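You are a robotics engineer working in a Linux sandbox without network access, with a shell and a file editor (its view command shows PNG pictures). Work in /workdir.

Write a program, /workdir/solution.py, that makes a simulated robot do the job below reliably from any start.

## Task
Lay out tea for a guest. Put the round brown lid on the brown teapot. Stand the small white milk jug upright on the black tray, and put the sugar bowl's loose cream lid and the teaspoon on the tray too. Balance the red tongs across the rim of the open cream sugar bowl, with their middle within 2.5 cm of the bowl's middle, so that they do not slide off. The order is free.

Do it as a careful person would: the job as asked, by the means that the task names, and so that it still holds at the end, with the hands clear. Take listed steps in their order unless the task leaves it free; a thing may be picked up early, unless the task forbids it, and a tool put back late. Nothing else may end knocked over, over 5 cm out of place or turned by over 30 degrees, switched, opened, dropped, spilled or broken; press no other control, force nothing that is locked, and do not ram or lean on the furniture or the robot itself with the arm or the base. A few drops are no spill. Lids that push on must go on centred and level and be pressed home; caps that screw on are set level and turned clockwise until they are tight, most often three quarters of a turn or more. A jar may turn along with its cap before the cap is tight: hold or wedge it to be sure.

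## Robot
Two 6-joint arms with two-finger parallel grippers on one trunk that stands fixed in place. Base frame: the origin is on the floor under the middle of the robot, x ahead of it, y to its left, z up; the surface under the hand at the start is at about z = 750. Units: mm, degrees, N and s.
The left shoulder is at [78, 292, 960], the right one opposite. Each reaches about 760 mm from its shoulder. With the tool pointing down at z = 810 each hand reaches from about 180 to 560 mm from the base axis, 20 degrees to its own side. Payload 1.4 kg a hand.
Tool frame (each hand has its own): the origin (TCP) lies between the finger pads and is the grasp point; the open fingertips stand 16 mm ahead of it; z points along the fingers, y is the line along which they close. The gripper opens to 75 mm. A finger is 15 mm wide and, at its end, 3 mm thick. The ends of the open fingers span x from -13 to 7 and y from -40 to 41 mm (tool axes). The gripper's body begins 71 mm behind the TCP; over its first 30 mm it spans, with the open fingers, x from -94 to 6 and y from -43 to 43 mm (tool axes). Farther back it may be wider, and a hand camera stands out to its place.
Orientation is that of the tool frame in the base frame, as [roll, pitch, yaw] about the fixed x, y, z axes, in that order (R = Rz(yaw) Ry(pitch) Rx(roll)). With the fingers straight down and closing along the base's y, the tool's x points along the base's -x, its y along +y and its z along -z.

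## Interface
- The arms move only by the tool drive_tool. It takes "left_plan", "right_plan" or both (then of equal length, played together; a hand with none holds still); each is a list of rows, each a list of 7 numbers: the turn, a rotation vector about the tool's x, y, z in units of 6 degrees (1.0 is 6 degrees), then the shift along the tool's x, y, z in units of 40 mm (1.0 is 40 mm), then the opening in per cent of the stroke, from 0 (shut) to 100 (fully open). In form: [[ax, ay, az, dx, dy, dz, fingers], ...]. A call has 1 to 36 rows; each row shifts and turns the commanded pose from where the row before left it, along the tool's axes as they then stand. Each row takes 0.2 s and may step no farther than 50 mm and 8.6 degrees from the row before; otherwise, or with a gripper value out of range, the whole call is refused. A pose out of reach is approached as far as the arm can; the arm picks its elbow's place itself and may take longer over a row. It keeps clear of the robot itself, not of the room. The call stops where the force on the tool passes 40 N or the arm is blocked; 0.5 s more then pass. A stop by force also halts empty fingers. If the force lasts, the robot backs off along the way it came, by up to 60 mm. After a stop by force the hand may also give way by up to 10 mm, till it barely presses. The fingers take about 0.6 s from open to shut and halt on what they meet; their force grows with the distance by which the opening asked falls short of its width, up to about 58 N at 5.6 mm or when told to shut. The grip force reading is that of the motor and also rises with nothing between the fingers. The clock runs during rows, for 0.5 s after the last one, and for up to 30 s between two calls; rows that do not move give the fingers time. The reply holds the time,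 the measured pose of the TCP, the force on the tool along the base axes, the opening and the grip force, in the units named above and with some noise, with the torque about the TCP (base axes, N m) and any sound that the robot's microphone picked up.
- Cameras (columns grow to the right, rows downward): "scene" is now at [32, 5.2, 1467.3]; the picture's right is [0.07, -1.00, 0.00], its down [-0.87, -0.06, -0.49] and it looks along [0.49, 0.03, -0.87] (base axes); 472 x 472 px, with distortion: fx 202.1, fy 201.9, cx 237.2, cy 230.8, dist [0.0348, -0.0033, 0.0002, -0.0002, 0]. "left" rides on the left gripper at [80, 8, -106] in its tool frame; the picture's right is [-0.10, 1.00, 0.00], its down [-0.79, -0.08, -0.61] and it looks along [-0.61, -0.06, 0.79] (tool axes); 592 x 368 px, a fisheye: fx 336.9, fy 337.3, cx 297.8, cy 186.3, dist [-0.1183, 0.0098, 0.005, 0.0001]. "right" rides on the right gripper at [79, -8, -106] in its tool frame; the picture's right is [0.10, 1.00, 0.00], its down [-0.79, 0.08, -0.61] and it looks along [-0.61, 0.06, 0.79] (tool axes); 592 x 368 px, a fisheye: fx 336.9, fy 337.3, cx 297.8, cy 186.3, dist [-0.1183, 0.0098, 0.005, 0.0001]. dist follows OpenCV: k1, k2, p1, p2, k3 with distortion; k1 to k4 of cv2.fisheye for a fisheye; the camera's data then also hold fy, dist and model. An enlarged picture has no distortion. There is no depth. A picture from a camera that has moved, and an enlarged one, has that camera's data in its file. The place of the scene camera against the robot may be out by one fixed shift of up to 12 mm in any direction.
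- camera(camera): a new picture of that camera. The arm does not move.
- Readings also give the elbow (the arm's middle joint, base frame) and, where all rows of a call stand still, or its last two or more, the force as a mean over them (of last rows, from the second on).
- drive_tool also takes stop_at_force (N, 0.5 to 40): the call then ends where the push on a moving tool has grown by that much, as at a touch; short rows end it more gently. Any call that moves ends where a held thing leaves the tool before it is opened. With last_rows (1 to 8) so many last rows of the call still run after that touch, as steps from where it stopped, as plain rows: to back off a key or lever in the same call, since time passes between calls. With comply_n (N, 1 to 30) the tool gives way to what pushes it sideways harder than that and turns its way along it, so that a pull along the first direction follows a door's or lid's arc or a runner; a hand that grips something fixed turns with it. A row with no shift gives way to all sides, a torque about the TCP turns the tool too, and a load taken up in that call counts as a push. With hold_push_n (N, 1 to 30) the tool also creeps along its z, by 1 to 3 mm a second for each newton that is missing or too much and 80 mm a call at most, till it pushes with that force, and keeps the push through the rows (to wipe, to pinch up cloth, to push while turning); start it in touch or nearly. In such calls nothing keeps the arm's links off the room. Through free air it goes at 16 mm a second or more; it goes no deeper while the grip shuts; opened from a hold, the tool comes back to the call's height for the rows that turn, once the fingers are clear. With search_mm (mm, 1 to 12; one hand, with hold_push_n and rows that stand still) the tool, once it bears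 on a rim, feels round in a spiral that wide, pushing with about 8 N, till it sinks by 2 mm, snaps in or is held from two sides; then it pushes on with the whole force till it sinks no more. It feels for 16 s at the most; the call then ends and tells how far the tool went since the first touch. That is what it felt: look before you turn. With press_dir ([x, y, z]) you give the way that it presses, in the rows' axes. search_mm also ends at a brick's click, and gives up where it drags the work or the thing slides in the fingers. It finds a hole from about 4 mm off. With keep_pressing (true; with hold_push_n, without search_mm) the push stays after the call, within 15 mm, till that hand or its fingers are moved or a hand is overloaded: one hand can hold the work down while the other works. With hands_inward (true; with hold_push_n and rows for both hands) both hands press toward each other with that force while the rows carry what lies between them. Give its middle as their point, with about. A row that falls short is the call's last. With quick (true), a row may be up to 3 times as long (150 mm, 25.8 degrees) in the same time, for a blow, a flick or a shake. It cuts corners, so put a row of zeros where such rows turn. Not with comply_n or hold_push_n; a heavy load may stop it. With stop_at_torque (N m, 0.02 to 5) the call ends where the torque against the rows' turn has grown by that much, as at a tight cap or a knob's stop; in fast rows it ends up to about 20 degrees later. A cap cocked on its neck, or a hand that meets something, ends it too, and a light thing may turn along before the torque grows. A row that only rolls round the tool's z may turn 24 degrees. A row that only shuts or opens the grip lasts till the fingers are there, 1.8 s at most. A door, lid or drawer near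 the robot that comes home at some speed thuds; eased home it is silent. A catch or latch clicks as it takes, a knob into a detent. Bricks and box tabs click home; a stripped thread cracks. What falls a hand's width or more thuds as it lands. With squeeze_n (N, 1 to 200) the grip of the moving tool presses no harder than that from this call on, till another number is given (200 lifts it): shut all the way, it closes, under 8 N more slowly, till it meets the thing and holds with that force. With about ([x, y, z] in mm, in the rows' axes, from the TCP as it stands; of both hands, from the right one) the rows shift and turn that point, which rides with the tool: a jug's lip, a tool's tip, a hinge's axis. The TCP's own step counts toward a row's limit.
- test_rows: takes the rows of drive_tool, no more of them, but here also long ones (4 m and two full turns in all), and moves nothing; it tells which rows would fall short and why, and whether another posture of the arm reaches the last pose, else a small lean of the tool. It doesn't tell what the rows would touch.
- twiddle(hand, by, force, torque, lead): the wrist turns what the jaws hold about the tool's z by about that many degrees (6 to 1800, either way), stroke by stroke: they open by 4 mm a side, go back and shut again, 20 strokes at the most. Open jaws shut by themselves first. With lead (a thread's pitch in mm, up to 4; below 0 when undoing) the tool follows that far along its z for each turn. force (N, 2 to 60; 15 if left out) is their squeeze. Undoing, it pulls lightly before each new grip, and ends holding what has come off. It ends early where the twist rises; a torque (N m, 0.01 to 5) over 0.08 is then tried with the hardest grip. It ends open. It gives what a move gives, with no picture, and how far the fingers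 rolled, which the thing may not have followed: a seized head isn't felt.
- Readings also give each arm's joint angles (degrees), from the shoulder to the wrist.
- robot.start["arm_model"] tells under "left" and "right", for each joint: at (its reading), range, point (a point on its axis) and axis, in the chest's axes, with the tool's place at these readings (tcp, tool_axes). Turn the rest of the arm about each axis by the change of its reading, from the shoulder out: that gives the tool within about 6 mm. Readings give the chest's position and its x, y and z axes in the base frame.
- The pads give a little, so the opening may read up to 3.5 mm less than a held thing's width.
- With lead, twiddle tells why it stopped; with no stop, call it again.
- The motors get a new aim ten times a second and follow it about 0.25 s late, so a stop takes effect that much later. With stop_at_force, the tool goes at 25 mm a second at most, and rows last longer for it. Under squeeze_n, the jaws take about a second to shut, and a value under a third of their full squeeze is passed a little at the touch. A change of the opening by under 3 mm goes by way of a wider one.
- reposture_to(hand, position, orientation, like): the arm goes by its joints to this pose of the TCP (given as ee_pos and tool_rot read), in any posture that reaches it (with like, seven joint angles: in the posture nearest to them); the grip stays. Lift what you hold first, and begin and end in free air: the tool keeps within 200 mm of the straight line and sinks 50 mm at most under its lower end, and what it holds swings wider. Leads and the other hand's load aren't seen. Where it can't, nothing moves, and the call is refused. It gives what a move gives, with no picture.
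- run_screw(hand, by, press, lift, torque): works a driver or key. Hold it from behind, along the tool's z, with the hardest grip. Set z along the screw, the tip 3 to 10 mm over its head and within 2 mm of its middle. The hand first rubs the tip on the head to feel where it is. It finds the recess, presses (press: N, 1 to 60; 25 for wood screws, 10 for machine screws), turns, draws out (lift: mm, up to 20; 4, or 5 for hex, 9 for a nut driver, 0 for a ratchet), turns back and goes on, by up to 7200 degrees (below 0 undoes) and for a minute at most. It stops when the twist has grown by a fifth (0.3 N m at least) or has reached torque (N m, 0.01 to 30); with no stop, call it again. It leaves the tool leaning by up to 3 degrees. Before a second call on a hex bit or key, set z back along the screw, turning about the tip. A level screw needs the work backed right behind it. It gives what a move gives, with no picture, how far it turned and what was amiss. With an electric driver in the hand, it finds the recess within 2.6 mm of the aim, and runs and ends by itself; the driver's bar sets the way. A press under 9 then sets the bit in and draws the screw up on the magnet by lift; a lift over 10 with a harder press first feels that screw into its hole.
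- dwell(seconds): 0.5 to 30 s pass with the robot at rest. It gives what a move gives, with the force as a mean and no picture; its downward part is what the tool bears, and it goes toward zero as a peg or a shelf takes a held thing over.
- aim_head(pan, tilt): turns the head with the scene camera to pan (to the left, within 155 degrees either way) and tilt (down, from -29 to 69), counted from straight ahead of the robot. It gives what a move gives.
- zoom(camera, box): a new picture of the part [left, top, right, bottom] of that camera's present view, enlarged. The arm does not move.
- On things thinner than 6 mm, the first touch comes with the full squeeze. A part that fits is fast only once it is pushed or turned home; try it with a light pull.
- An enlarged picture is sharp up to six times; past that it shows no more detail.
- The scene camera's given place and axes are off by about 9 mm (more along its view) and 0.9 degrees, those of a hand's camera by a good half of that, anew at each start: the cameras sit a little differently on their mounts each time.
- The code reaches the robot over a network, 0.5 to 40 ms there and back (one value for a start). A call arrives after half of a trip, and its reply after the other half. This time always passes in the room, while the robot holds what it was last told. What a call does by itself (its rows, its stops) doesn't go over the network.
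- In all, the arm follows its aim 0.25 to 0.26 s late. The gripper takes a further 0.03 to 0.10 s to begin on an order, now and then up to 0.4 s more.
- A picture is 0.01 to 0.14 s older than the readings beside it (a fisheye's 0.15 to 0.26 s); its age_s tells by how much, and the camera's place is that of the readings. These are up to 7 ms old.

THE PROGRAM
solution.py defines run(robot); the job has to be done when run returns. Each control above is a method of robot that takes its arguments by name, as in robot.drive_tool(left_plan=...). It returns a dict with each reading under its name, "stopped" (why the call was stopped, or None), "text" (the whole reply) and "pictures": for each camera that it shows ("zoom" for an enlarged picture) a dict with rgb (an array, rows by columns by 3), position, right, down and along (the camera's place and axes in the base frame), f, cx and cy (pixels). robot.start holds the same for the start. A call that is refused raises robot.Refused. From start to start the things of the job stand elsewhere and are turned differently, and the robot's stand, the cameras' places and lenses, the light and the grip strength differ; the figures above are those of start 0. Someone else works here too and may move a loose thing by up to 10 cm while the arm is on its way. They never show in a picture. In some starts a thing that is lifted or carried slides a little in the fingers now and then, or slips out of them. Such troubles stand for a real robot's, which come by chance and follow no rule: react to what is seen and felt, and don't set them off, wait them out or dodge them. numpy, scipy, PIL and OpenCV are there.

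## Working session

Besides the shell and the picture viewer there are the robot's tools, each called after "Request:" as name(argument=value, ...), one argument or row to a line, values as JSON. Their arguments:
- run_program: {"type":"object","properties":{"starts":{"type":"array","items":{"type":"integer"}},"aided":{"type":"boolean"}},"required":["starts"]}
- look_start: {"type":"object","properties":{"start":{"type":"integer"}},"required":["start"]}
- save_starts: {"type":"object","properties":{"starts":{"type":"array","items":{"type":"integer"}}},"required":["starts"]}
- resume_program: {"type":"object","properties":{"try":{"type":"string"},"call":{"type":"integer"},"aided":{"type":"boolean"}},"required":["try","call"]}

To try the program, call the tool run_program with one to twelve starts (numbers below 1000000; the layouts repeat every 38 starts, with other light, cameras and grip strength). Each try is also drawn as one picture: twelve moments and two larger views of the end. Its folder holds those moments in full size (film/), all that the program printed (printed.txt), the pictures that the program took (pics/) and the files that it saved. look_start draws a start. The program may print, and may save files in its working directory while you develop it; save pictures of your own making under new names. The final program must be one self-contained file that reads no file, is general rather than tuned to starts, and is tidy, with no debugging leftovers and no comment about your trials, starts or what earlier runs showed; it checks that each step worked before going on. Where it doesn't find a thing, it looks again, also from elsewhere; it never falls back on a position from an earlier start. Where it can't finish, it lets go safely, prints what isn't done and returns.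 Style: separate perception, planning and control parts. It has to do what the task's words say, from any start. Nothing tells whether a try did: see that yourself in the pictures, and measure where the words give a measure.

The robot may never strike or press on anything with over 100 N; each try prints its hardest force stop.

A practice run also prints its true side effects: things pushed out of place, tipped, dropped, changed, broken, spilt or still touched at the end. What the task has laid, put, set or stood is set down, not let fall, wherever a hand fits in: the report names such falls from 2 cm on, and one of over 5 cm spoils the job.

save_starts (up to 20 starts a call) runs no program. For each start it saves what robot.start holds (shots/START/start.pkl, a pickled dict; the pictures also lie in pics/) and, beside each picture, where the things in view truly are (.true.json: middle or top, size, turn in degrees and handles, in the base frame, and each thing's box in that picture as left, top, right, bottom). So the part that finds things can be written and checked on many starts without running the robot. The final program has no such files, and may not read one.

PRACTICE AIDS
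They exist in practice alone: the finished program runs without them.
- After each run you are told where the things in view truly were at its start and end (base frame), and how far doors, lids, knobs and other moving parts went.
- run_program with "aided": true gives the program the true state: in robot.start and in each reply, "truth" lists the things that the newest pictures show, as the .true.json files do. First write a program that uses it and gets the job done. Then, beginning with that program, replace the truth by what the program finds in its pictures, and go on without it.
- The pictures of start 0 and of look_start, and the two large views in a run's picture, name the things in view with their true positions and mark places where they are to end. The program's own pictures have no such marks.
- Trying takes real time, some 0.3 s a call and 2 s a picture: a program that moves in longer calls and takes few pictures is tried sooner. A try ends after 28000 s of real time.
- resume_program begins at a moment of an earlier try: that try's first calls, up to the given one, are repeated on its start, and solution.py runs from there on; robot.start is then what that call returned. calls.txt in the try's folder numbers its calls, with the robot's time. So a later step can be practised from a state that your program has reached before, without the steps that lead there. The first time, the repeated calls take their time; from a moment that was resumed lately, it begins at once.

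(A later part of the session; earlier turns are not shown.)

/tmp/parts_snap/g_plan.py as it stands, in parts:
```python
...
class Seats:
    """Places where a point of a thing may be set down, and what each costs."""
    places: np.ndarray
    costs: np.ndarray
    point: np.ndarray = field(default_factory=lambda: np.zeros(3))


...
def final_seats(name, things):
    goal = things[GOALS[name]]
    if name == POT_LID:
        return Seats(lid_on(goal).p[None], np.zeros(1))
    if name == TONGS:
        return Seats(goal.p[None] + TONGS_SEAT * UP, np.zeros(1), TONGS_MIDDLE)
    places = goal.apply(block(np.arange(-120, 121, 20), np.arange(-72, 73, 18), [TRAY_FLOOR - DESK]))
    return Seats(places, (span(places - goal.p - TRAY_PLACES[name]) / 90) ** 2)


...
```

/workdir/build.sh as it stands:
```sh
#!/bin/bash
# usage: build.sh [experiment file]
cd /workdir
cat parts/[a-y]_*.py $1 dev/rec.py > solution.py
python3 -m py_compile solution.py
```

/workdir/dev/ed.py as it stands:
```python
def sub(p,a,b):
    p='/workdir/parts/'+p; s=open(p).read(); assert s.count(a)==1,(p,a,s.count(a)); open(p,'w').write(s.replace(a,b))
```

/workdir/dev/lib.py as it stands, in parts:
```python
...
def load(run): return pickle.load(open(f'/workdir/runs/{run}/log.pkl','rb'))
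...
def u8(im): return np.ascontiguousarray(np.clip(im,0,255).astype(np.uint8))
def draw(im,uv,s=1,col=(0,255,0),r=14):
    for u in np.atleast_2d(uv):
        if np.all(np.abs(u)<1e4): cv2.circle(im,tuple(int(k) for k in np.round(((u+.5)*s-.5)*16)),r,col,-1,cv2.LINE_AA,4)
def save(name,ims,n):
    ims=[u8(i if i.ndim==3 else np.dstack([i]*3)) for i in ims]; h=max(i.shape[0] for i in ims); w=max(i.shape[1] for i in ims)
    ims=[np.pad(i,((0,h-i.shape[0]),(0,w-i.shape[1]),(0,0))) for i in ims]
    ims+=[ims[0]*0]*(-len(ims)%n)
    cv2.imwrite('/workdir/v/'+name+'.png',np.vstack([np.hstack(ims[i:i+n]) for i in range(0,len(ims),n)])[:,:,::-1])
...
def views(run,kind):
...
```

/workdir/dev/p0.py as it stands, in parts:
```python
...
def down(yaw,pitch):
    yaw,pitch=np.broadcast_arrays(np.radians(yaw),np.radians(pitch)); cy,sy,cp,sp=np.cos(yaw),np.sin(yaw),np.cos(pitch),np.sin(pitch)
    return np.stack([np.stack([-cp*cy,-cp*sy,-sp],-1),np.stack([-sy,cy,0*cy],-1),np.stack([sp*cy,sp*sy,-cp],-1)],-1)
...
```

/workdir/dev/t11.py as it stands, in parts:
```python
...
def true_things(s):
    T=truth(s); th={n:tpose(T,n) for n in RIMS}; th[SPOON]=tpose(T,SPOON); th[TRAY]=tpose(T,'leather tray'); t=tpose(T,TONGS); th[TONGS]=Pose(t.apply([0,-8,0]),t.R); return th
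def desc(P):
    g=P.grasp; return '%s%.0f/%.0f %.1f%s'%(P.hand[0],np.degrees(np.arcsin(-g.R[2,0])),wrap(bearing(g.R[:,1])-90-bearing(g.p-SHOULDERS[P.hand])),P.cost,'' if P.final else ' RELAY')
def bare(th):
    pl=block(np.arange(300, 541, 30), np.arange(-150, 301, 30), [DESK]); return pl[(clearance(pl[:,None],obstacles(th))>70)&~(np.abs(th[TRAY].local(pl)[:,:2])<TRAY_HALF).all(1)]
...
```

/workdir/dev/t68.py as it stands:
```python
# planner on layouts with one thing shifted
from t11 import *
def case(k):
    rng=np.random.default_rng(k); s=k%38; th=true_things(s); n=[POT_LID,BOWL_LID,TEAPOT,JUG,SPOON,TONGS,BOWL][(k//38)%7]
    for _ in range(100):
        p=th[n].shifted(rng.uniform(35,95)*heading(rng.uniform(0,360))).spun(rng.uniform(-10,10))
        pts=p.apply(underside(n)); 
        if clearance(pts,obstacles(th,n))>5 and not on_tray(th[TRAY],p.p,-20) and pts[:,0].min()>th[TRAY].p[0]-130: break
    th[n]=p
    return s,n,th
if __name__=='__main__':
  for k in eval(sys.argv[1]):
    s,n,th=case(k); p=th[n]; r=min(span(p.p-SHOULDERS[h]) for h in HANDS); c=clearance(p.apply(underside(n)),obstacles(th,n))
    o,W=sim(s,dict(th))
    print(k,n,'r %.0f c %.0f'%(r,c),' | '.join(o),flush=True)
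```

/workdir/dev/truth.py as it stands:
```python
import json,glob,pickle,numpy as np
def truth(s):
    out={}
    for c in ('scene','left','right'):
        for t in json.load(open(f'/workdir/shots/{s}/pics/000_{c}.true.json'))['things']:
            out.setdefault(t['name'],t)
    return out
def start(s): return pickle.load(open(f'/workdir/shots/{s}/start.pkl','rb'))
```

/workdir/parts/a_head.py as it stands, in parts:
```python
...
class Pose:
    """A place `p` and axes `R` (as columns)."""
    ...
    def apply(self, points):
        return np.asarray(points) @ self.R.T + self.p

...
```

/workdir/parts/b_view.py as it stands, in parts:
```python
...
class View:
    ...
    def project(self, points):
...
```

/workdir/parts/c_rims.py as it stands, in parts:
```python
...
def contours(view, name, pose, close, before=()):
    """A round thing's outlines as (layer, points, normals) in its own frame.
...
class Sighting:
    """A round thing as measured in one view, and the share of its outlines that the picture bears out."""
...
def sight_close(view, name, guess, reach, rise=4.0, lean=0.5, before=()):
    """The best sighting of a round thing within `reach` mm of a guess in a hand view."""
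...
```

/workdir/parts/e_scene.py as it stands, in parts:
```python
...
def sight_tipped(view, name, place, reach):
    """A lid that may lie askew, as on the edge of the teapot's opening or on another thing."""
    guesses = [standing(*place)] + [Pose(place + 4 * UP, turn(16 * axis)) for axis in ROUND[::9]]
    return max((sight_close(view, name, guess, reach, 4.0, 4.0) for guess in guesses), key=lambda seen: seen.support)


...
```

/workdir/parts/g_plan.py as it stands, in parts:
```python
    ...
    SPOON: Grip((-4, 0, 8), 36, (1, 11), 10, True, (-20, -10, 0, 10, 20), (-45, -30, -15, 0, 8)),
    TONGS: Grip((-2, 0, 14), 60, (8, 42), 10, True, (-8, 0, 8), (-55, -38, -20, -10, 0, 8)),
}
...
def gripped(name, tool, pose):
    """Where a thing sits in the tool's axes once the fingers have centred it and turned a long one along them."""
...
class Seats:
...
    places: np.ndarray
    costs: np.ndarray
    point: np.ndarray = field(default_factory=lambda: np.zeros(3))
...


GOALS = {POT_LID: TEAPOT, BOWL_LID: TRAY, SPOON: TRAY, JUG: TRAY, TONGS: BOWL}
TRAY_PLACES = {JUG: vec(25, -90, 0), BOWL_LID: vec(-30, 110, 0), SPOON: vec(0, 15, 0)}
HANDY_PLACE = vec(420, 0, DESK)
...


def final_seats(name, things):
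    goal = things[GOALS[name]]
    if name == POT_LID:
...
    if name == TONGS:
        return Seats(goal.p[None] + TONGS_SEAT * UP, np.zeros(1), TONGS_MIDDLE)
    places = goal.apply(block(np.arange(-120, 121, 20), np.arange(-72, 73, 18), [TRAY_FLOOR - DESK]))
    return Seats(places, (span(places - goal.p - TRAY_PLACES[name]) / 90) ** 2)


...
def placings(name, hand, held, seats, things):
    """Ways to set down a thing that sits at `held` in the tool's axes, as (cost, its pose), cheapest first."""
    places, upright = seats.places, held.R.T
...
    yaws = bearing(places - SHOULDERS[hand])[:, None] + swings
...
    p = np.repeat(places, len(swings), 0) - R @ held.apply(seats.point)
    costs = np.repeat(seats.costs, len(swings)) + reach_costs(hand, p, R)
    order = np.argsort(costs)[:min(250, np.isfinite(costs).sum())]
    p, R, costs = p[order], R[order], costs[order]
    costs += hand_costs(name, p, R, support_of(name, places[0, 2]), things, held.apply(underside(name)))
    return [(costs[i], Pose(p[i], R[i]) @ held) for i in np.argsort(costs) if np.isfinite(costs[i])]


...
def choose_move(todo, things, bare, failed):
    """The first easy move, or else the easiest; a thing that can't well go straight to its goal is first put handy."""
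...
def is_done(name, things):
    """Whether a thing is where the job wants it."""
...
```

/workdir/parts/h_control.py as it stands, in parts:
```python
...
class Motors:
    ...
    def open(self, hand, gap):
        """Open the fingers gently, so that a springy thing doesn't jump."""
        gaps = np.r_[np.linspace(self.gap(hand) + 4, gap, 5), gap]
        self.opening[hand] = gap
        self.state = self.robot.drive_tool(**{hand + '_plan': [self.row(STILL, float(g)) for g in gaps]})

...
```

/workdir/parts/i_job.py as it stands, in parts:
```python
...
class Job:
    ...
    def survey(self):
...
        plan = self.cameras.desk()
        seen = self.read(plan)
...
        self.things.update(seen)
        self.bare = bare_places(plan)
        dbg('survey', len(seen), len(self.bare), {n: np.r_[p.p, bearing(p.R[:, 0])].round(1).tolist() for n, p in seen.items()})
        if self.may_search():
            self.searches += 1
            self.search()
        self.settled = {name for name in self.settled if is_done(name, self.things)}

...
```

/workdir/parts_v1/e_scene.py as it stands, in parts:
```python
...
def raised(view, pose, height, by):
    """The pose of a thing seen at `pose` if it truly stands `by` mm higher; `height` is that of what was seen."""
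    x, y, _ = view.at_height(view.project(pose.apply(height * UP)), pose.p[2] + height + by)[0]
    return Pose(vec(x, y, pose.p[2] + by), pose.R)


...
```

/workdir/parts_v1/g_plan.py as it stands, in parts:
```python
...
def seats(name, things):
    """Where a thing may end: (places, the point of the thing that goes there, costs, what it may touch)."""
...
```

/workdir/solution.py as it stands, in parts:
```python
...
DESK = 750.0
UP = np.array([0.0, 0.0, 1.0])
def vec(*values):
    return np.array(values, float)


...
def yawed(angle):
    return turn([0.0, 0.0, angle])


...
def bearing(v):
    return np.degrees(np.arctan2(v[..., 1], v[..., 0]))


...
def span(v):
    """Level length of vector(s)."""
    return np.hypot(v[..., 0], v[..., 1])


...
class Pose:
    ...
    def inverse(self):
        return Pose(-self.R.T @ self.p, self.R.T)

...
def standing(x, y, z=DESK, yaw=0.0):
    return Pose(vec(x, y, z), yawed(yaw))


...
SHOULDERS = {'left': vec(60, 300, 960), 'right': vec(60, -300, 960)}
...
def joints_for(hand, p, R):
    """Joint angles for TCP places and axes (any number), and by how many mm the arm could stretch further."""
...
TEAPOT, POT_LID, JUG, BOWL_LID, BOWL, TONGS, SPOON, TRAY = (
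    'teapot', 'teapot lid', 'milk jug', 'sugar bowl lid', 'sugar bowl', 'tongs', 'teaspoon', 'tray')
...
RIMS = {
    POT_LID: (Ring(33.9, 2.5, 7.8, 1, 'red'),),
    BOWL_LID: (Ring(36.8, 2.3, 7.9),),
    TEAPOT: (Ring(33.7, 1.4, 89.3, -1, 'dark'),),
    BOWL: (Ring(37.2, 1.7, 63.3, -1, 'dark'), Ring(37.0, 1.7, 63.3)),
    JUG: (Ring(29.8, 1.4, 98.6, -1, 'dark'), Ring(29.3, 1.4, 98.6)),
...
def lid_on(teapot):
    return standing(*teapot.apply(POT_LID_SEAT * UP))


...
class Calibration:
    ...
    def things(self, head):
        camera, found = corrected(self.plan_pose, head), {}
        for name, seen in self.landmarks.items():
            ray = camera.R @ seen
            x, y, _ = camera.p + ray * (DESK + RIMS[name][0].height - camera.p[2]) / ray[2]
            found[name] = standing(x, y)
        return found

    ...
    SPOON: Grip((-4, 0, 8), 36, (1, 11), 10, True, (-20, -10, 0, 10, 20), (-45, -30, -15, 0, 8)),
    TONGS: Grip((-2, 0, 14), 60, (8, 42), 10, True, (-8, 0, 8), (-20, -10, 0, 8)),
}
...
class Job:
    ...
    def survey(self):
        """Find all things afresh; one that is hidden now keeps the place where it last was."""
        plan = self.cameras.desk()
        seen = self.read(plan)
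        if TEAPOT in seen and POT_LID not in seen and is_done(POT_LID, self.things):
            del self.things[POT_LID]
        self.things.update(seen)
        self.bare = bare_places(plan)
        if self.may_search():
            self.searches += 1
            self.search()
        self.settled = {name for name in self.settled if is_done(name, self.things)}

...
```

```bash
cd /workdir; cp -r parts parts_bak_1; cp solution.py dev/release_026.py; cat dev/ed.py; cd dev; cat > /tmp/p.py <<'E'
from ed import sub
sub('g_plan.py','''    """Places where a point of a thing may be set down, and what each costs."""
    places: np.ndarray
    costs: np.ndarray
    point: np.ndarray = field(default_factory=lambda: np.zeros(3))
''','''    """Places where a point of a thing may be set down, what each costs, and how far the thing may lean back there."""
    places: np.ndarray
    costs: np.ndarray
    point: np.ndarray = field(default_factory=lambda: np.zeros(3))
    leans: np.ndarray = 0.0
''')
sub('g_plan.py','''        return Seats(lid_on(goal).p[None], np.zeros(1))
''','''        raised = RIMS[POT_LID][0].radius * np.sin(np.radians(LID_LEANS))
        return Seats(lid_on(goal).p + raised[:, None] * UP, 1.2 * LID_LEANS, leans=LID_LEANS)
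''')
sub('g_plan.py','''HANDY_PLACE = vec(420, 0, DESK)
''','''HANDY_PLACE = vec(420, 0, DESK)
# A flatter hand reaches farther, so the lid may come to a far teapot with its near edge down.
LID_LEANS = vec(0, 6, 12, 18)
''')
sub('g_plan.py','''    places, upright = seats.places, held.R.T
    swings = np.arange(-90, 91, 10.0 if len(places) == 1 else 22.5)
    yaws = bearing(places - SHOULDERS[hand])[:, None] + swings - bearing(upright[:, 1]) + 90
    R = Rotation.from_euler('z', yaws.reshape(-1, 1), degrees=True).as_matrix() @ upright
''','''    places, upright = seats.places, held.R.T
    swings = np.arange(-90, 91, 10.0 if len(places) < 10 else 22.5)
    yaws = bearing(places - SHOULDERS[hand])[:, None] + swings
    angles = np.c_[yaws.ravel(), -np.repeat(seats.leans + np.zeros(len(places)), len(swings))]
    R = Rotation.from_euler('ZY', angles, degrees=True).as_matrix() @ yawed(90 - bearing(upright[:, 1])) @ upright
''')
sub('g_plan.py','(-8, 0, 8), (-20, -10, 0, 8))','(-8, 0, 8), (-55, -38, -20, -10, 0, 8))')
sub('i_job.py','''        """Find all things afresh; one that is hidden now keeps the place where it last was."""
''','''        """Find all things afresh; one that may be hidden now keeps the place where it last was."""
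''')
sub('i_job.py','''        if TEAPOT in seen and POT_LID not in seen and is_done(POT_LID, self.things):
            del self.things[POT_LID]
''','''        for name in (POT_LID, TONGS):
            if GOALS[name] in seen and name not in seen and is_done(name, self.things):
                del self.things[name]
''')
E
PYTHONPATH=. python3 /tmp/p.py; cat > t69.py <<'E'
from t11 import *
for xy in [(704,439),(725,445),(746,449),(760,455),(780,460)]:
    th=true_things(130%38); th[TEAPOT]=standing(*xy,DESK,-6)
    m=choose_move([POT_LID],th,bare(th),[])
    if m:
        tool=m.goal@gripped(POT_LID,m.grasp,th[POT_LID]).inverse()
        print(xy,'r %.0f'%span(th[TEAPOT].p-SHOULDERS['left']),desc(m),'goal',m.goal.p,m.goal.R[:,2],'pitch there %.0f'%np.degrees(np.arcsin(-tool.R[2,0])),joints_for('left',tool.p,tool.R))
    else: print(xy,None)
E
python3 t69.py; python3 t11.py > /tmp/new11.txt; grep -c FAIL /tmp/new11.txt; head -12 /tmp/new11.txt; python3 t68.py "[79,92,109,354,375,351,379]"
```

```text
def sub(p,a,b):
    p='/workdir/parts/'+p; s=open(p).read(); assert s.count(a)==1,(p,a,s.count(a)); open(p,'w').write(s.replace(a,b))
(704, 439) r 659 l50/40 5.7 goal [704. 439. 834.] [-0.  0.  1.] pitch there 50 (array([12.18, 58.72, 53.12, 18.16, -0.  , -0.  ]), np.float64(30.13299141051641))
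(725, 445) r 681 l50/40 12.1 goal [725.   445.   837.54] [-0.1  -0.02  0.99] pitch there 56 (array([12.3 , 59.18, 55.65,  9.17,  0.  ,  0.  ]), np.float64(34.089624081895806))
(746, 449) r 702 l50/40 19.3 goal [746.   449.   841.05] [-0.2  -0.04  0.98] pitch there 62 (array([12.25, 60.53, 57.04,  0.43,  0.  ,  0.  ]), np.float64(36.364393829755784))
(760, 455) r 717 l50/40 20.7 goal [760.   455.   841.05] [-0.2  -0.04  0.98] pitch there 62 (array([12.49, 65.67, 47.  ,  5.33, -0.  ,  0.  ]), np.float64(21.557849036680636))
(780, 460) r 738 l50/40 27.6 goal [780.   460.   844.48] [-0.3  -0.07  0.95] pitch there 68 (array([12.53, 67.79, 47.26, -3.05,  0.  ,  0.  ]), np.float64(21.8873906358956))
0
0 P:l30/50 4.1 | B:l40/-20 8.1 | S:r10/-29 2.9 | J:r45/30 5.5 | T:l5/68 1.8 1s
1 P:l35/0 1.8 | B:l30/0 2.1 | S:r10/79 3.4 | J:r35/-20 3.2 | T:l5/-88 2.5 1s
2 P:l30/0 2.1 | B:l30/0 2.3 | S:r5/-73 3.3 | J:r25/-20 3.2 | T:l5/89 2.2 1s
3 P:l45/-41 3.1 | B:l30/30 2.8 | S:r10/-59 3.3 | J:r25/-20 2.7 | T:l5/80 2.0 1s
4 P:l30/0 1.9 | B:l25/0 2.7 | S:r10/-57 3.2 | J:r30/-20 3.7 | T:l10/64 2.7 1s
5 P:l45/0 2.2 | B:l45/-10 7.1 | S:r10/-1 2.9 | J:r25/30 3.7 | T:l10/67 2.2 1s
6 P:l30/0 2.1 | B:l45/0 5.6 | S:r25/48 7.3 | J:r25/-10 2.8 | T:l5/-91 2.6 1s
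7 P:l30/0 1.9 | B:l30/0 2.8 | S:r-5/-48 3.8 | J:r35/50 5.0 | T:l5/-80 2.3 1s
8 P:l30/-20 2.0 | B:l30/0 2.8 | S:r5/-65 3.7 | J:r30/-50 4.1 | T:l10/64 2.9 1s
9 P:l30/0 2.1 | B:l25/-10 2.2 | S:r20/94 5.1 | J:r25/-20 3.2 | T:l5/85 2.2 1s
10 P:l30/0 2.2 | B:l25/0 2.4 | S:r10/51 2.9 | J:r25/50 4.0 | T:l15/62 2.6 1s
11 P:l30/0 2.4 | B:l30/-30 4.3 | S:r30/71 6.4 | J:r25/-20 5.9 | T:l5/94 2.2 1s
79 teapot r 723 c 232 B:l30/30 2.8 | S:r10/-59 3.3 | J:r25/-20 2.7 | T:l5/80 2.0 | P:l50/-51 21.9
92 teapot r 696 c 118 B:l40/0 2.7 | S:r10/-62 3.4 | J:r55/-20 5.4 | T:l5/-101 2.7 | P:l50/-40 13.7
109 teapot r 700 c 80 S:r10/-16 2.2 | J:r40/-20 3.3 | T:l10/-88 2.5 | B:l50/-10 12.6 | P:l50/0 14.3
354 teapot r 711 c 193 B:l40/0 4.9 | S:r10/-79 3.6 | J:r25/-20 3.1 | T:l5/-103 2.8 | P:l50/0 18.5
375 teapot r 743 c 116 S:r10/-16 2.2 | J:r40/-20 3.3 | T:l10/-88 2.5 | B:l50/-10 12.6 | P:l50/0 27.1
351 teapot r 374 c 5 P:l25/20 2.1 | B:l25/-10 2.2 | S:r20/94 5.1 | J:r25/-20 3.2 | T:l-10/82 25.7
379 teapot r 468 c 6 P:l30/0 2.1 | B:l20/20 2.4 | S:r15/-33 3.1 | J:r25/-20 3.0 | FAIL ['tongs']
```

```bash
cd /workdir; ./build.sh; echo ok
```

```text
ok
```

Request:
run_program(
  starts=[130,126],
  aided=true,
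)

```text
start 130: the program ran to its end; ended at 348 s after 378 calls; force stops 0; side effects: none; picture: runs/027_start130/film.png
truly, at the start (base frame, mm): teapot lid middle [629.0, 251.0, 770.0], turned 94.0 degrees; teapot middle [677.0, 400.0, 797.0], turned 0.0 degrees; milk jug middle [663.0, -42.0, 800.0], turned 176.0 degrees; tea tray top [430.0, -178.0, 755.0], turned -75.0 degrees; sugar bowl lid middle [636.0, 74.0, 768.0], turned -26.0 degrees; teaspoon middle [405.0, 71.0, 757.0], turned -14.0 degrees; tongs middle [508.0, 385.0, 765.0], turned -90.0 degrees; sugar bowl middle [448.0, 232.0, 782.0], turned -109.0 degrees; leather tray middle [430.0, -178.0, 761.0], turned -75.0 degrees; top desk drawer middle [509.0, 130.0, 613.0], slid to 0.0 (shut 0.0, open 360.0)
truly, at the end (base frame, mm): teapot lid middle [679.0, 400.0, 854.0], turned 69.0 degrees; teapot middle [677.0, 400.0, 797.0], turned 0.0 degrees; milk jug middle [443.0, -251.0, 805.0], turned 179.0 degrees; tea tray top [430.0, -178.0, 755.0], turned -75.0 degrees; sugar bowl lid middle [412.0, -105.0, 773.0], turned -54.0 degrees; teaspoon middle [446.0, -194.0, 762.0], turned 15.0 degrees; tongs middle [447.0, 236.0, 824.0], turned -11.0 degrees; sugar bowl middle [448.0, 232.0, 782.0], turned -109.0 degrees; leather tray middle [430.0, -178.0, 761.0], turned -75.0 degrees; tea bag middle [597.0, -460.0, 760.0]
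truly, parts that move: top desk drawer slides from 0 (shut) to 360 (open) mm: 0 at the start, 0 to 0 on the way, 0 at the end; kettle lid turns from 0 (shut) to 80 (open) degrees: 0 at the start, 0 to 0 on the way, 0 at the end; kettle lid button slides from 0 (shut) to 3 (open) mm: -0 at the start, -0 to -0 on the way, -0 at the end; kettle switch turns from 0 (shut) to 14 (open) degrees: 0 at the start, 0 to 0 on the way, 0 at the end; earbud case lid turns from 0 (shut) to 100 (open) degrees: -0 at the start, -0 to -0 on the way, -0 at the end; middle desk drawer slides from 0 (shut) to 360 (open) mm: 0 at the start, 0 to 0 on the way, 0 at the end
Tea is laid out.

start 126: the program ran to its end; ended at 684 s after 761 calls; force stops 0; side effects: none; picture: runs/027_start126/film.png
truly, at the start (base frame, mm): teapot lid middle [512.0, 322.0, 770.0], turned -48.0 degrees; teapot middle [704.0, 439.0, 797.0], turned -6.0 degrees; milk jug middle [545.0, -44.0, 800.0], turned -2.0 degrees; tea tray top [410.0, -270.0, 755.0], turned -90.0 degrees; sugar bowl lid middle [643.0, 61.0, 768.0], turned -82.0 degrees; teaspoon middle [336.0, -37.0, 757.0], turned 144.0 degrees; tongs middle [372.0, 368.0, 765.0], turned -90.0 degrees; sugar bowl middle [327.0, 174.0, 782.0], turned 158.0 degrees; leather tray middle [410.0, -270.0, 761.0], turned -90.0 degrees; top desk drawer middle [459.0, 80.0, 613.0], slid to 0.0 (shut 0.0, open 360.0); mobile phone middle [613.0, 579.0, 755.0], turned -84.0 degrees
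truly, at the end (base frame, mm): teapot lid middle [705.0, 438.0, 854.0], turned -20.0 degrees; teapot middle [704.0, 439.0, 797.0], turned -6.0 degrees; milk jug middle [428.0, -354.0, 805.0], turned -18.0 degrees; tea tray top [410.0, -270.0, 755.0], turned -90.0 degrees; sugar bowl lid middle [396.0, -176.0, 773.0], turned -100.0 degrees; teaspoon middle [413.0, -249.0, 762.0], turned -171.0 degrees; tongs middle [324.0, 181.0, 824.0], turned -24.0 degrees; sugar bowl middle [327.0, 174.0, 782.0], turned 158.0 degrees; leather tray middle [410.0, -270.0, 761.0], turned -90.0 degrees; tea bag middle [547.0, -510.0, 760.0]
truly, parts that move: top desk drawer slides from 0 (shut) to 360 (open) mm: 0 at the start, 0 to 0 on the way, 0 at the end; kettle lid turns from 0 (shut) to 80 (open) degrees: 0 at the start, 0 to 0 on the way, 0 at the end; kettle switch turns from 0 (shut) to 14 (open) degrees: 0 at the start, 0 to 0 on the way, 0 at the end; desk light switch rocker turns from -7 (shut) to 7 (open) degrees: 7 at the start, 7 to 7 on the way, 7 at the end; kettle lid button slides from 0 (shut) to 3 (open) mm: -0 at the start, -0 to -0 on the way, -0 at the end; middle desk drawer slides from 0 (shut) to 360 (open) mm: 0 at the start, 0 to 0 on the way, 0 at the end; earbud case lid turns from 0 (shut) to 100 (open) degrees: -0 at the start, -0 to -0 on the way, -0 at the end
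Moving the sugar bowl lid: the hand camera does not find the sugar bowl lid.
Moving the sugar bowl lid: the fingers do not hold the sugar bowl lid.
The teapot lid did not stay in place.
The teapot lid did not stay in place.
Moving the teapot lid: the hand camera does not find the teapot lid.
Moving the teapot lid: the hand camera does not find the teapot lid.
Moving the teapot lid: the hand camera does not find the teapot lid.
Moving the teapot lid: the hand camera does not find the teapot lid.
Tea is laid out.
```

```bash
cd /workdir; grep "MOVE\|SETBACK\|survey\|check lid\|lid above\|search\|TRUE teapot lid.*85[0-9]\. " runs/027_start126/dbg.txt | python3 -c "
import sys,re
for l in sys.stdin:
    if 'survey' in l: print(l[:22],re.findall(r\"'(teapot[ a-z]*)': (\[[^\]]*\])\",l))
    else: print(l[:150].rstrip())
"; cat parts/c_rims.py
```

```text
40 33.4 survey 8 36 {' [('teapot', '[717.7, 443.8, 750.0, 180.0]'), ('teapot lid', '[520.2, 324.4, 750.0, 0.0]')]
40 33.4 MOVE sugar bowl lid left 6.0 True 40.0 [646.57  65.3  787.66] [ 382.49 -191.41  755.  ]
47 50.3 SETBACK the hand camera does not find the sugar bowl lid
64 60.5 survey 8 37 {' [('teapot', '[717.7, 443.9, 750.0, 180.0]'), ('teapot lid', '[520.2, 324.5, 750.0, 0.0]')]
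64 60.5 MOVE sugar bowl lid left 2.97 True 35.0 [648.87 158.96 788.19] [ 382.49 -191.41  755.  ]
96 95.9 SETBACK the fingers do not hold the sugar bowl lid
112 104.5 survey 8 36  [('teapot', '[717.8, 443.9, 750.0, 180.0]'), ('teapot lid', '[520.3, 324.3, 750.0, 0.0]')]
112 104.5 MOVE teaspoon right 2.42 True 5.0 [346.32 -38.04 767.96] [ 419.51 -251.33  755.  ]
178 163.6 survey 8 45  [('teapot', '[717.7, 443.9, 750.0, -177.0]'), ('teapot lid', '[520.2, 324.4, 750.0, 0.0]')]
178 163.6 MOVE milk jug right 2.77 True 25.0 [532.3  -42.83 837.06] [ 418.84 -351.33  755.  ]
243 222.8 survey 8 55  [('teapot', '[717.7, 443.9, 750.0, 180.0]'), ('teapot lid', '[520.2, 324.4, 750.0, 0.0]')]
243 222.8 MOVE tongs left 2.82 True 5.0 [370.89 375.32 773.96] [332.27 171.64 809.  ]
303 280.6 survey 8 50  [('teapot', '[717.7, 443.8, 750.0, 180.0]'), ('teapot lid', '[520.2, 324.4, 750.0, 0.0]')]
303 280.6 MOVE sugar bowl lid left 4.07 True 30.0 [604.59 150.49 788.66] [ 402.21 -172.07  755.  ]
364 339.9 survey 8 50  [('teapot', '[717.7, 443.9, 750.0, 180.0]'), ('teapot lid', '[520.2, 324.4, 750.0, 0.0]')]
364 339.9 MOVE teapot lid left 10.91 True 50.0 [512.57 323.99 789.43] [717.72 443.86 837.54]
414 389.3   lid above 4.27
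424 396.5   lid above 2.05
434 403.7   lid above 0.81
454 418.5   lid above -2.19
467 427.9   lid above -0.03
488 443.0   lid above -4.04
490        TRUE teapot lid [707. 437. 857.   7.] -36.0 [  0.22  -1.71 857.  ]
498 450.9   check lid 0.51 14.47 0.63 3.88
513 459.3 survey 8 62  [('teapot', '[720.8, 445.7, 750.0, -177.0]'), ('teapot lid', '[720.8, 445.7, 834.0, 0.0]')]
513 459.3 MOVE teapot lid left 2.21 True 55.0 [713.22 442.59 872.74] [720.79 445.71 834.  ]
521 473.7   check lid 0.49 13.05 0.46 4.3
530        TRUE teapot lid [707. 438. 857.   6.] -35.0 [  0.22  -0.71 857.  ]
531        TRUE teapot lid [707. 438. 857.   7.] -35.0 [  0.22  -0.71 857.  ]
532        TRUE teapot lid [706. 438. 858.   7.] -35.0 [ -0.78  -0.71 858.  ]
569 515.5   lid above -1.22
586 527.6   lid above 1.11
598        TRUE teapot lid [706. 438. 859.   1.] -24.0 [ -0.78  -0.71 859.  ]
599        TRUE teapot lid [707. 438. 856.   1.] -24.0 [  0.22  -0.71 856.  ]
600        TRUE teapot lid [706. 438. 854.   1.] -20.0 [ -0.78  -0.71 854.  ]
602        TRUE teapot lid [707. 438. 854.   1.] -20.0 [  0.22  -0.71 854.  ]
602 539.0   lid above -8.33
603        TRUE teapot lid [706. 438. 854.   1.] -20.0 [ -0.78  -0.71 854.  ]
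604        TRUE teapot lid [705. 438. 854.   0.] -20.0 [ -1.78  -0.71 854.  ]
612 547.0   check lid 0.43 1.07 0.38 1.33
626 554.4 survey 8 62  [('teapot', '[713.9, 441.6, 750.0, -3.0]'), ('teapot lid', '[713.9, 441.6, 834.0, 0.0]')]
626 554.4 MOVE teapot lid left 2.87 True 60.0 [707.44 435.8  872.  ] [713.85 441.62 834.  ]
636 569.9   check lid 0.4 0.65 0.47 1.34
636 569.9 SETBACK the hand camera does not find the teapot lid
653 580.1 survey 8 62  [('teapot', '[716.6, 443.5, 750.0, -177.0]'), ('teapot lid', '[716.6, 443.5, 834.0, 0.0]')]
653 580.1 MOVE teapot lid left 3.1 True 60.0 [708.   444.64 872.  ] [716.58 443.49 834.  ]
663 595.2   check lid 0.34 1.24 0.44 1.55
663 595.2 SETBACK the hand camera does not find the teapot lid
681 606.2 survey 8 62  [('teapot', '[716.8, 443.7, 750.0, 180.0]'), ('teapot lid', '[716.8, 443.7, 834.0, 0.0]')]
681 606.2 MOVE teapot lid left 3.9 True 65.0 [707.92 441.74 871.23] [716.77 443.68 834.  ]
692 622.2   check lid 0.44 0.81 0.33 6.58
692 622.2 SETBACK the hand camera does not find the teapot lid
710 633.0 survey 8 62  [('teapot', '[716.8, 443.7, 750.0, 180.0]'), ('teapot lid', '[716.8, 443.7, 834.0, 0.0]')]
710 633.0 MOVE teapot lid left 4.6 True 55.0 [709.24 440.61 872.74] [716.81 443.73 834.  ]
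721 648.8   check lid 0.44 0.64 0.44 1.23
721 648.8 SETBACK the hand camera does not find the teapot lid
740 660.3 survey 8 62  [('teapot', '[716.8, 443.8, 750.0, -177.0]'), ('teapot lid', '[716.8, 443.8, 834.0, 0.0]')]
740 660.3 MOVE teapot lid left 5.56 True 65.0 [708.79 447.96 871.23] [716.82 443.75 834.  ]
751 677.8   check lid 0.54 1.76 0.52 5.85
761 683.7 survey 8 62  [('teapot', '[716.6, 443.7, 750.0, 180.0]'), ('teapot lid', '[716.6, 443.7, 834.0, 0.0]')]


# ---- Round things are found and measured by their outlines ----

def ring_contour(ring, eye):
    """Where sight lines from an eye graze a ring, and the normals there; all in the thing's frame."""
    around = ROUND if ring.radius > 10 else ROUND[::3]
    circle = ring.radius * around + ring.height * UP
    sight = circle - eye
    normals = unit(np.abs(sight[:, 2:]) * around - np.sign(sight[:, 2:]) * (sight * around).sum(1, keepdims=True) * UP)
    return circle + ring.side * ring.tube * normals, normals


def flank_contour(flank, eye):
    profile = CubicSpline(*flank)
    z = np.linspace(flank[0][0], flank[0][-1], 26)
    radius, slope = profile(z), profile(z, 1)
    cosine = (radius - slope * (z - eye[2])) / span(eye)
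    grazed = np.tile(np.abs(cosine) < 1, 2)
    angle = np.degrees(np.arccos(np.clip(cosine, -1, 1)))
    around = heading(bearing(eye) + np.r_[angle, -angle])[grazed]
    z, radius, slope = (np.tile(a, 2)[grazed, None] for a in (z, radius, slope))
    return radius * around + z * UP, unit(around - slope * UP)


def hidden_by(name, pose, eye, points, margin):
    """Which points a round thing's body, grown by `margin`, hides from an eye."""
    (heights, radii), rim = FLANKS[name], RIMS[name][0]
    if name in LIDS:
        heights, radii = (0, 6, 6.5, *heights, 40), (32, 32, rim.radius + rim.tube, *radii, 7)
    probes = pose.local(points + np.arange(2, 130, 1.5)[:, None, None] * unit(eye - points))
    outside = np.maximum(np.maximum(heights[0] - probes[..., 2], probes[..., 2] - heights[-1]),
                         span(probes) - np.interp(probes[..., 2], heights, radii))
    return outside.min(0) < margin


def contours(view, name, pose, close, before=()):
    """A round thing's outlines as (layer, points, normals) in its own frame.

    From afar these are its rims. From close by they are all its outlines that neither the thing itself nor the
    (name, pose) pairs in `before` hide, and they may be lighter or darker than their background.
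    """
    eye = pose.local(view.pose.p)
    if not close:
        return [(ring.layer, *ring_contour(ring, eye)) for ring in RIMS[name]]
    parts = [ring_contour(ring, eye) for ring in RIMS[name] + BEADS.get(name, ())] + [flank_contour(FLANKS[name], eye)]
    points, normals = map(np.concatenate, zip(*parts))
    hidden = hidden_by(name, pose, view.pose.p, pose.apply(points), -1.0)
    for other in before:
        hidden |= hidden_by(*other, view.pose.p, pose.apply(points), 1.5)
    return [('colour', points[~hidden], normals[~hidden])]


def drawn(view, pose, points, normals):
    """The pixels of contour points and their normals in the picture."""
    pixels = view.project(pose.apply(points))
    return pixels, unit(view.project(pose.apply(points + 0.1 * normals)) - pixels)


def outline(view, ring, pose):
    return drawn(view, pose, *ring_contour(ring, pose.local(view.pose.p)))


def trace(view, layer, pixels, normals, reach):
    """The offsets along their normals of the steps in the picture near some pixels; NaN where there is none."""
    steps = np.arange(-reach - 1, reach + 1.01, 0.5)
    probes = pixels[:, None] + steps[None, :, None] * normals[:, None]
    along = normals[:, None, ::-1] * [1, -1]
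    sideways = (-1.5, 0, 1.5) if layer == 'colour' else (0,)
    profile = np.mean([sample(view.layer(layer), probes + side * along) for side in sideways], 0)
    fall = profile[:, :-2] - profile[:, 2:]
    if layer == 'colour':
        fall = np.sqrt((fall**2).mean(-1) + 4 * fall.var(-1))
    best = np.argmax(fall * np.exp(-0.5 * (steps[1:-1] / reach) ** 2), 1)
    rows, inner = np.arange(len(fall)), np.clip(best, 1, fall.shape[1] - 2)
    before, peak, after = fall[rows, inner - 1], fall[rows, inner], fall[rows, inner + 1]
    fine = np.clip(0.5 * (before - after) / np.minimum(before - 2 * peak + after, -1e-6), -1, 1)
    good = view.shows(probes).all(1) & (best == inner) & (peak > 0.015)
    return np.where(good, steps[1:-1][inner] + 0.5 * fine, np.nan)


@dataclass
class Sighting:
    """A round thing as measured in one view, and the share of its outlines that the picture bears out."""
    pose: Pose
    support: float


def fit_round(view, name, guess, rise=0.0, lean=0.0, close=False, before=()):
    """Fit a round thing's pose to its outlines; `rise` (mm) and `lean` (degrees) say how far those may differ."""
    pivot = RIMS[name][0].height * UP
    spread = vec(20.0, 20.0, max(rise, 0.01), max(lean, 0.01), max(lean, 0.01))

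    def posed(x):
        x = x * spread
        R = guess.R @ turn([x[3], x[4], 0.0])
        return Pose(guess.apply(pivot + x[:3]) - R @ pivot, R)

    def gaps(x):
        return ((view.project(posed(x).apply(points)) - found) * across).sum(1)

    x = np.zeros(5)
    for reach in (5, 3, 2):
        traced = []
        for layer, points, normals in contours(view, name, posed(x), close, before):
            pixels, across = drawn(view, posed(x), points, normals)
            traced.append((points, across, pixels + trace(view, layer, pixels, across, reach)[:, None] * across))
        points, across, found = map(np.concatenate, zip(*traced))
        count, good = len(points), np.isfinite(found[:, 0])
        points, across, found = points[good], across[good], found[good]
        for _ in range(4):
            miss = gaps(x)
            slope = np.stack([gaps(x + 0.01 * e) - miss for e in np.eye(5)], 1) / 0.01
            weight = 2 / (1 + (miss / (0.3 * reach)) ** 2)
            x -= np.linalg.solve(slope.T * weight @ slope + np.eye(5), slope.T @ (weight * miss) + x)
    return Sighting(posed(x), (np.abs(gaps(x)) < 0.9).sum() / count)


def edge_weights(view, pose, points, normals):
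    """What an image of edge directions holds where its edges run along an outline."""
    x, y = drawn(view, pose, points, normals)[1].T
    return np.c_[x * x - y * y, 2 * x * y]


def weighted_mean(view, image, points, weights):
    """The mean of an image times weights over points (..., n, 3); it counts for less where few are in view."""
    pixels = view.project(points)
    shown = view.shows(pixels)
    values = (sample(image, pixels).reshape(*shown.shape, -1) * weights).sum(-1)
    return (values * shown).sum(-1) / np.maximum(shown.sum(-1), 0.6 * len(weights))


def agreement(view, name, pose, before=(), shifts=np.zeros((1, 3)), spread=0.5):
    """How well a close view's edges run along a round thing's outlines, up to 1, for each shift of the thing."""
    _, points, normals = contours(view, name, pose, True, before)[0]
    return weighted_mean(view, blur(view.layer('edges'), spread), pose.apply(points) + shifts[:, None],
                         edge_weights(view, pose, points, normals))


def sight_close(view, name, guess, reach, rise=4.0, lean=0.5, before=()):
    """The best sighting of a round thing within `reach` mm of a guess in a hand view."""
    steps = np.arange(-reach, reach + 0.1, 2.0)
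    shifts = block(steps, steps, np.arange(-1.5 * rise, 1.5 * rise + 0.1, 2))
    votes = agreement(view, name, guess, before, shifts, 2.0) - 0.016 * (shifts[:, 2] / max(rise, 1)) ** 2
    found = []
    for _ in range(3):
        shift = shifts[votes.argmax()]
        votes[np.linalg.norm(shifts - shift, axis=1) < 7] = -1
        pose = fit_round(view, name, guess.shifted(shift), rise, lean, True, before).pose
        found.append(Sighting(pose, agreement(view, name, pose, before)[0]))
    return max(found, key=lambda seen: seen.support)


def slopes(view, layer):
    """Directions in which a layer falls, as two images of at most unit length."""
    key = 'slopes ' + layer
    if key not in view.layers:
        dy, dx = np.gradient(blur(view.layer(layer), 1.2))
        length = np.hypot(dx, dy) + 0.012
        view.layers[key] = np.stack([-dx, -dy]) / length * view.valid
    return view.layers[key]


def rim_votes(view, name, pose, reach=None):
    """How well the rim fits, from -1 to 1, when shifted by whole pixels; the middle is the unshifted rim.

    With no `reach` the result is as large as the picture and holds the fit of a rim centred on each pixel.
    """
    votes = 0.0
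    for ring in RIMS[name]:
        pixels, normals = outline(view, ring, pose)
        middle = np.round(view.project(pose.apply(ring.height * UP))).astype(int)
        offsets = np.clip(np.round(pixels).astype(int) - middle, -300, 300)
        half = np.abs(offsets).max()
        for image, weights in zip(slopes(view, ring.layer), normals.T):
            kernel = np.zeros((2 * half + 1,) * 2, np.float32)
            np.add.at(kernel, (offsets[:, 1] + half, offsets[:, 0] + half), weights / len(ROUND) / len(RIMS[name]))
            if reach is None:
                votes = votes + cv2.filter2D(image, -1, kernel, borderType=cv2.BORDER_CONSTANT)
            else:
                size = 2 * (reach + half) + 1
                shift = np.float32([[1, 0, reach + half - middle[0]], [0, 1, reach + half - middle[1]]])
                votes = votes + cv2.matchTemplate(cv2.warpAffine(image, shift, (size, size)), kernel, cv2.TM_CCORR)
    return votes


def peaks(image, count, apart):
    """The pixels of the highest values, at least `apart` pixels from each other."""
    image, found = image.copy(), []
    for _ in range(count):
        pixel = cv2.minMaxLoc(image)[3]
        found.append(vec(*pixel))
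        cv2.circle(image, pixel, apart, -9.0, -1)
    return found


def disc_colour(view, pose, height, inner, outer):
    """Median light, red and blue over a ring-shaped patch of a thing."""
    points = pose.apply(np.linspace(inner, outer, 6)[:, None, None] * ROUND[::2] + height * UP)
    return vec(*[np.nanmedian(np.r_[view.values(name, points).ravel(), 0]) for name in ('light', 'red', 'blue')])


# Lowest and highest light, red and blue inside each rim.
RIM_COLOURS = {
    POT_LID: ((-1.25, 0.23, -1.0), (-0.3, 0.5, -0.45)),
    BOWL_LID: ((0.05, -0.15, 0.02), (0.8, 0.03, 0.25)),
    TEAPOT: ((-3.0, 0.1, -1.2), (-1.6, 0.9, -0.1)),
    BOWL: ((-1.1, -0.12, -0.2), (0.0, 0.08, 0.3)),
    JUG: ((-1.2, -0.12, 0.04), (-0.1, 0.04, 0.35)),
}


def has_colour(view, name, pose, height):
    lowest, highest = RIM_COLOURS[name]
    colour = disc_colour(view, pose, height, 8, RIMS[name][0].radius - 7)
    return np.all(colour > lowest) and np.all(colour < highest)


def find_round(plan, name, others=()):
    """The likeliest pose of a round thing anywhere on the desk in a plan view, but not at one of `others`; or None."""
    height = RIMS[name][0].height
    votes = rim_votes(plan, name, standing(*plan.pose.p[:2]))
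    best, best_score = None, 0.38
    for pixel in peaks(votes, 12, 20):
        pose = standing(*plan.at_height(pixel, DESK + height)[0, :2])
        if has_colour(plan, name, pose, height) and all(span(pose.p - other.p) > 45 for other in others):
            pose = fit_round(plan, name, pose).pose
            score = agreement(plan, name, pose, spread=1.0)[0]
            if score > best_score:
                best, best_score = standing(*pose.p[:2]), score
    return best
```

```bash
cd /workdir/dev; cat hv.py; sed -n '/^364 /,/^498 /p' ../runs/027_start126/dbg.txt | grep -v nudge | grep -v survey | cut -c1-150 | awk '!/TRUE/ || NR%3==0' | head -70
```

```text
from lib import *
ims=[]
for spec in sys.argv[1:]:
    run,idx=spec.split(':'); want=list(map(int,idx.split(',')))
    for o in views(run,'hand'):
        if o['i'] not in want: continue
        v=o['view']; im=u8((v.rgb/255)**.7*255+~v.valid[...,None]*vec(0,0,30))
        for n,p in o['things'].items():
            if n in RIMS: draw(im,outline(v,RIMS[n][0],p)[0][::3],r=10)
            elif n==TONGS: draw(im,v.project(p.apply(STENCILS[n].groups[0][2]))[::2],r=10)
            elif n==SPOON: draw(im,v.project(p.apply(np.r_[SPOON_HANDLE,SPOON_BOWL]))[::2],r=10)
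        cv2.putText(im,run[4:]+' '+str(o['i']),(80,20),0,.6,(0,255,255)); ims.append(im[:330,50:540])
save('a',ims,3)
364 339.9   tongs 0.89
364 339.9   spoon 0.76
364 339.9 MOVE teapot lid left 10.91 True 50.0 [512.57 323.99 789.43] [717.72 443.86 837.54]
371 352.7   locate teapot lid 0.85 [ 3.94  1.85 -1.44] [ 0.02 -0.01]
378 357.5   locate teapot lid 0.81 [-2.13  1.34  0.94] [-0.01 -0.  ]
389 365.6 pad at [-0.39  0.03  9.61] 749.5
390 367.7 gap 18.6
391        TRUE teapot lid [511. 323. 770.   0.] -48.0 
394        TRUE teapot lid [509. 323. 782.   1.] -48.0 
397        TRUE teapot lid [513. 323. 797.   0.] -48.0 
399 373.6   held 0.79 [-0.65 -0.43  9.78] tilt [-0.39 -0.21  0.47]
399 373.6 carry 8.9 [717.72 443.86 837.54] 89.63
400        TRUE teapot lid [702. 434. 892.   5.] -39.0 [ -4.78  -4.71 892.  ]
402 380.5   held 0.63 [-1.15 -0.54 11.83] tilt [-0.86  0.49  1.  ]
404        TRUE teapot lid [703. 434. 878.   6.] -39.0 [ -3.78  -4.71 878.  ]
406 383.2   held 0.53 [-1.24 -0.48 12.66] tilt [-0.46  0.46  0.52]
406 383.2   locate teapot 0.56 [-4.14  3.65  1.48] [-0.01 -0.01]
407        TRUE teapot lid [700. 437. 869.   6.] -38.0 [ -6.78  -1.71 869.  ]
410        TRUE teapot lid [699. 437. 865.   7.] -39.0 [ -7.78  -1.71 865.  ]
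414        TRUE teapot lid [699. 439. 870.   8.] -39.0 [ -7.78   0.29 870.  ]
414 389.3   lid above 4.27
417 391.0   held 0.46 [-0.41 -0.1  10.53] tilt [ 1.12 -0.38 -1.34]
417 391.0   locate teapot 0.62 [ 0.41 -0.03 -0.  ] [ 0.   -0.01]
419        TRUE teapot lid [701. 442. 876.   7.] -39.0 [ -5.78   3.29 876.  ]
422        TRUE teapot lid [702. 441. 867.   6.] -38.0 [ -4.78   2.29 867.  ]
424 396.5   lid above 2.05
425        TRUE teapot lid [700. 441. 866.   6.] -38.0 [ -6.78   2.29 866.  ]
429 399.6   held 0.55 [-0.7  -0.44 11.62] tilt [-0.76  0.4   0.91]
429 399.6   locate teapot 0.72 [ 0.49 -2.88  0.67] [-0.   -0.01]
431        TRUE teapot lid [702. 439. 869.   6.] -38.0 [ -4.78   0.29 869.  ]
434 403.7   lid above 0.81
437        TRUE teapot lid [702. 437. 873.   6.] -38.0 [ -4.78  -1.71 873.  ]
441 408.4   held 0.48 [-0.23 -0.19 10.52] tilt [ 0.54 -0.47 -0.63]
441 408.4   locate teapot 0.6 [-0.08  1.75 -0.15] [ 0.01 -0.01]
443        TRUE teapot lid [701. 437. 874.   7.] -39.0 [ -5.78  -1.71 874.  ]
446        TRUE teapot lid [699. 439. 872.   6.] -39.0 [ -7.78   0.29 872.  ]
451        TRUE teapot lid [701. 439. 869.   7.] -38.0 [ -5.78   0.29 869.  ]
454        TRUE teapot lid [701. 439. 864.   7.] -38.0 [ -5.78   0.29 864.  ]
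454 418.5   lid above -2.19
456        TRUE teapot lid [702. 439. 873.   6.] -36.0 [ -4.78   0.29 873.  ]
460 422.5   held 0.58 [-0.11 -0.61 12.41] tilt [-0.87  0.91  1.01]
460 422.5   locate teapot 0.69 [ 0.07 -1.33 -0.41] [ 0.   -0.01]
462        TRUE teapot lid [701. 437. 866.   6.] -37.0 [ -5.78  -1.71 866.  ]
465        TRUE teapot lid [700. 438. 864.   7.] -36.0 [ -6.78  -0.71 864.  ]
467 427.9   lid above -0.03
468        TRUE teapot lid [700. 438. 864.   8.] -36.0 [ -6.78  -0.71 864.  ]
472 431.0   held 0.52 [ 0.72 -0.24 11.72] tilt [ 0.08  0.47 -0.13]
472 431.0   locate teapot 0.63 [0.19 0.34 0.7 ] [ 0.   -0.01]
474        TRUE teapot lid [702. 438. 875.   8.] -36.0 [ -4.78  -0.71 875.  ]
478        TRUE teapot lid [702. 436. 872.   8.] -36.0 [ -4.78  -2.71 872.  ]
482        TRUE teapot lid [703. 436. 873.   8.] -36.0 [ -3.78  -2.71 873.  ]
485        TRUE teapot lid [704. 437. 868.   9.] -36.0 [ -2.78  -1.71 868.  ]
488 443.0   lid above -4.04
498 450.9   check lid 0.51 14.47 0.63 3.88
```

```bash
cd /workdir/dev; cat > t70.py <<'E'
from lib import *
run=sys.argv[1]; want=list(map(int,sys.argv[2].split(','))); ims=[]
for o in views(run,'hand'):
    if o['i'] not in want: continue
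    v=o['view']; th=o['things']; pot=th[TEAPOT]
    lid=sight_tipped(v,POT_LID,lid_on(pot).p,12) if not o['load'] else Sighting(o['tool']@Pose(*o['held']),0)
    p=sight_close(v,TEAPOT,pot,10,3.0,0.5,[(POT_LID,lid.pose)])
    im=cv2.resize(u8((v.rgb/255)**.6*255),None,fx=2,fy=2,interpolation=cv2.INTER_CUBIC)
    for n,s,b,c in ((POT_LID,lid,(),(0,255,0)),(TEAPOT,p,[(POT_LID,lid.pose)],(0,200,255))):
        draw(im,v.project(s.pose.apply(contours(v,n,s.pose,True,b)[0][1])),2,c,12)
    print(o['i'],'pitch %.0f'%np.degrees(np.arcsin(-o['tool'].R[2,0])),lid.support,lid.pose.p,p.support,p.pose.p,'cam',v.pose.p)
    ims.append(im[100:700,200:980])
save('a',ims,2)
E
python3 - <<'E'
import pickle
print([o['i'] for o in pickle.load(open('/workdir/runs/027_start126/views.pkl','rb')) if o['kind']=='hand' and o['i']>364])
E
python3 t70.py 027_start126 498,612,636,663
```

```text
[371, 378, 399, 402, 406, 417, 429, 441, 460, 472, 498, 516, 521, 541, 544, 549, 555, 560, 576, 590, 612, 629, 636, 657, 663, 685, 692, 714, 721, 744, 751]
498 pitch 58 0.5085449373428773 [718.93 443.43 837.24] 0.6259017497285432 [716.23 446.32 753.16] cam [569.13 422.58 889.51]
612 pitch 60 0.4326356434726668 [716.43 448.92 837.21] 0.3759486846183814 [710.05 446.87 753.43] cam [596.64 382.62 875.35]
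636 pitch 60 0.40069176956916186 [714.92 450.01 833.65] 0.47349963102636206 [711.25 447.8  749.31] cam [603.5  357.49 874.89]
663 pitch 60 0.34444687042673633 [712.35 445.26 834.5 ] 0.4404201005811316 [714.87 444.02 751.29] cam [566.5  471.66 878.82]
```

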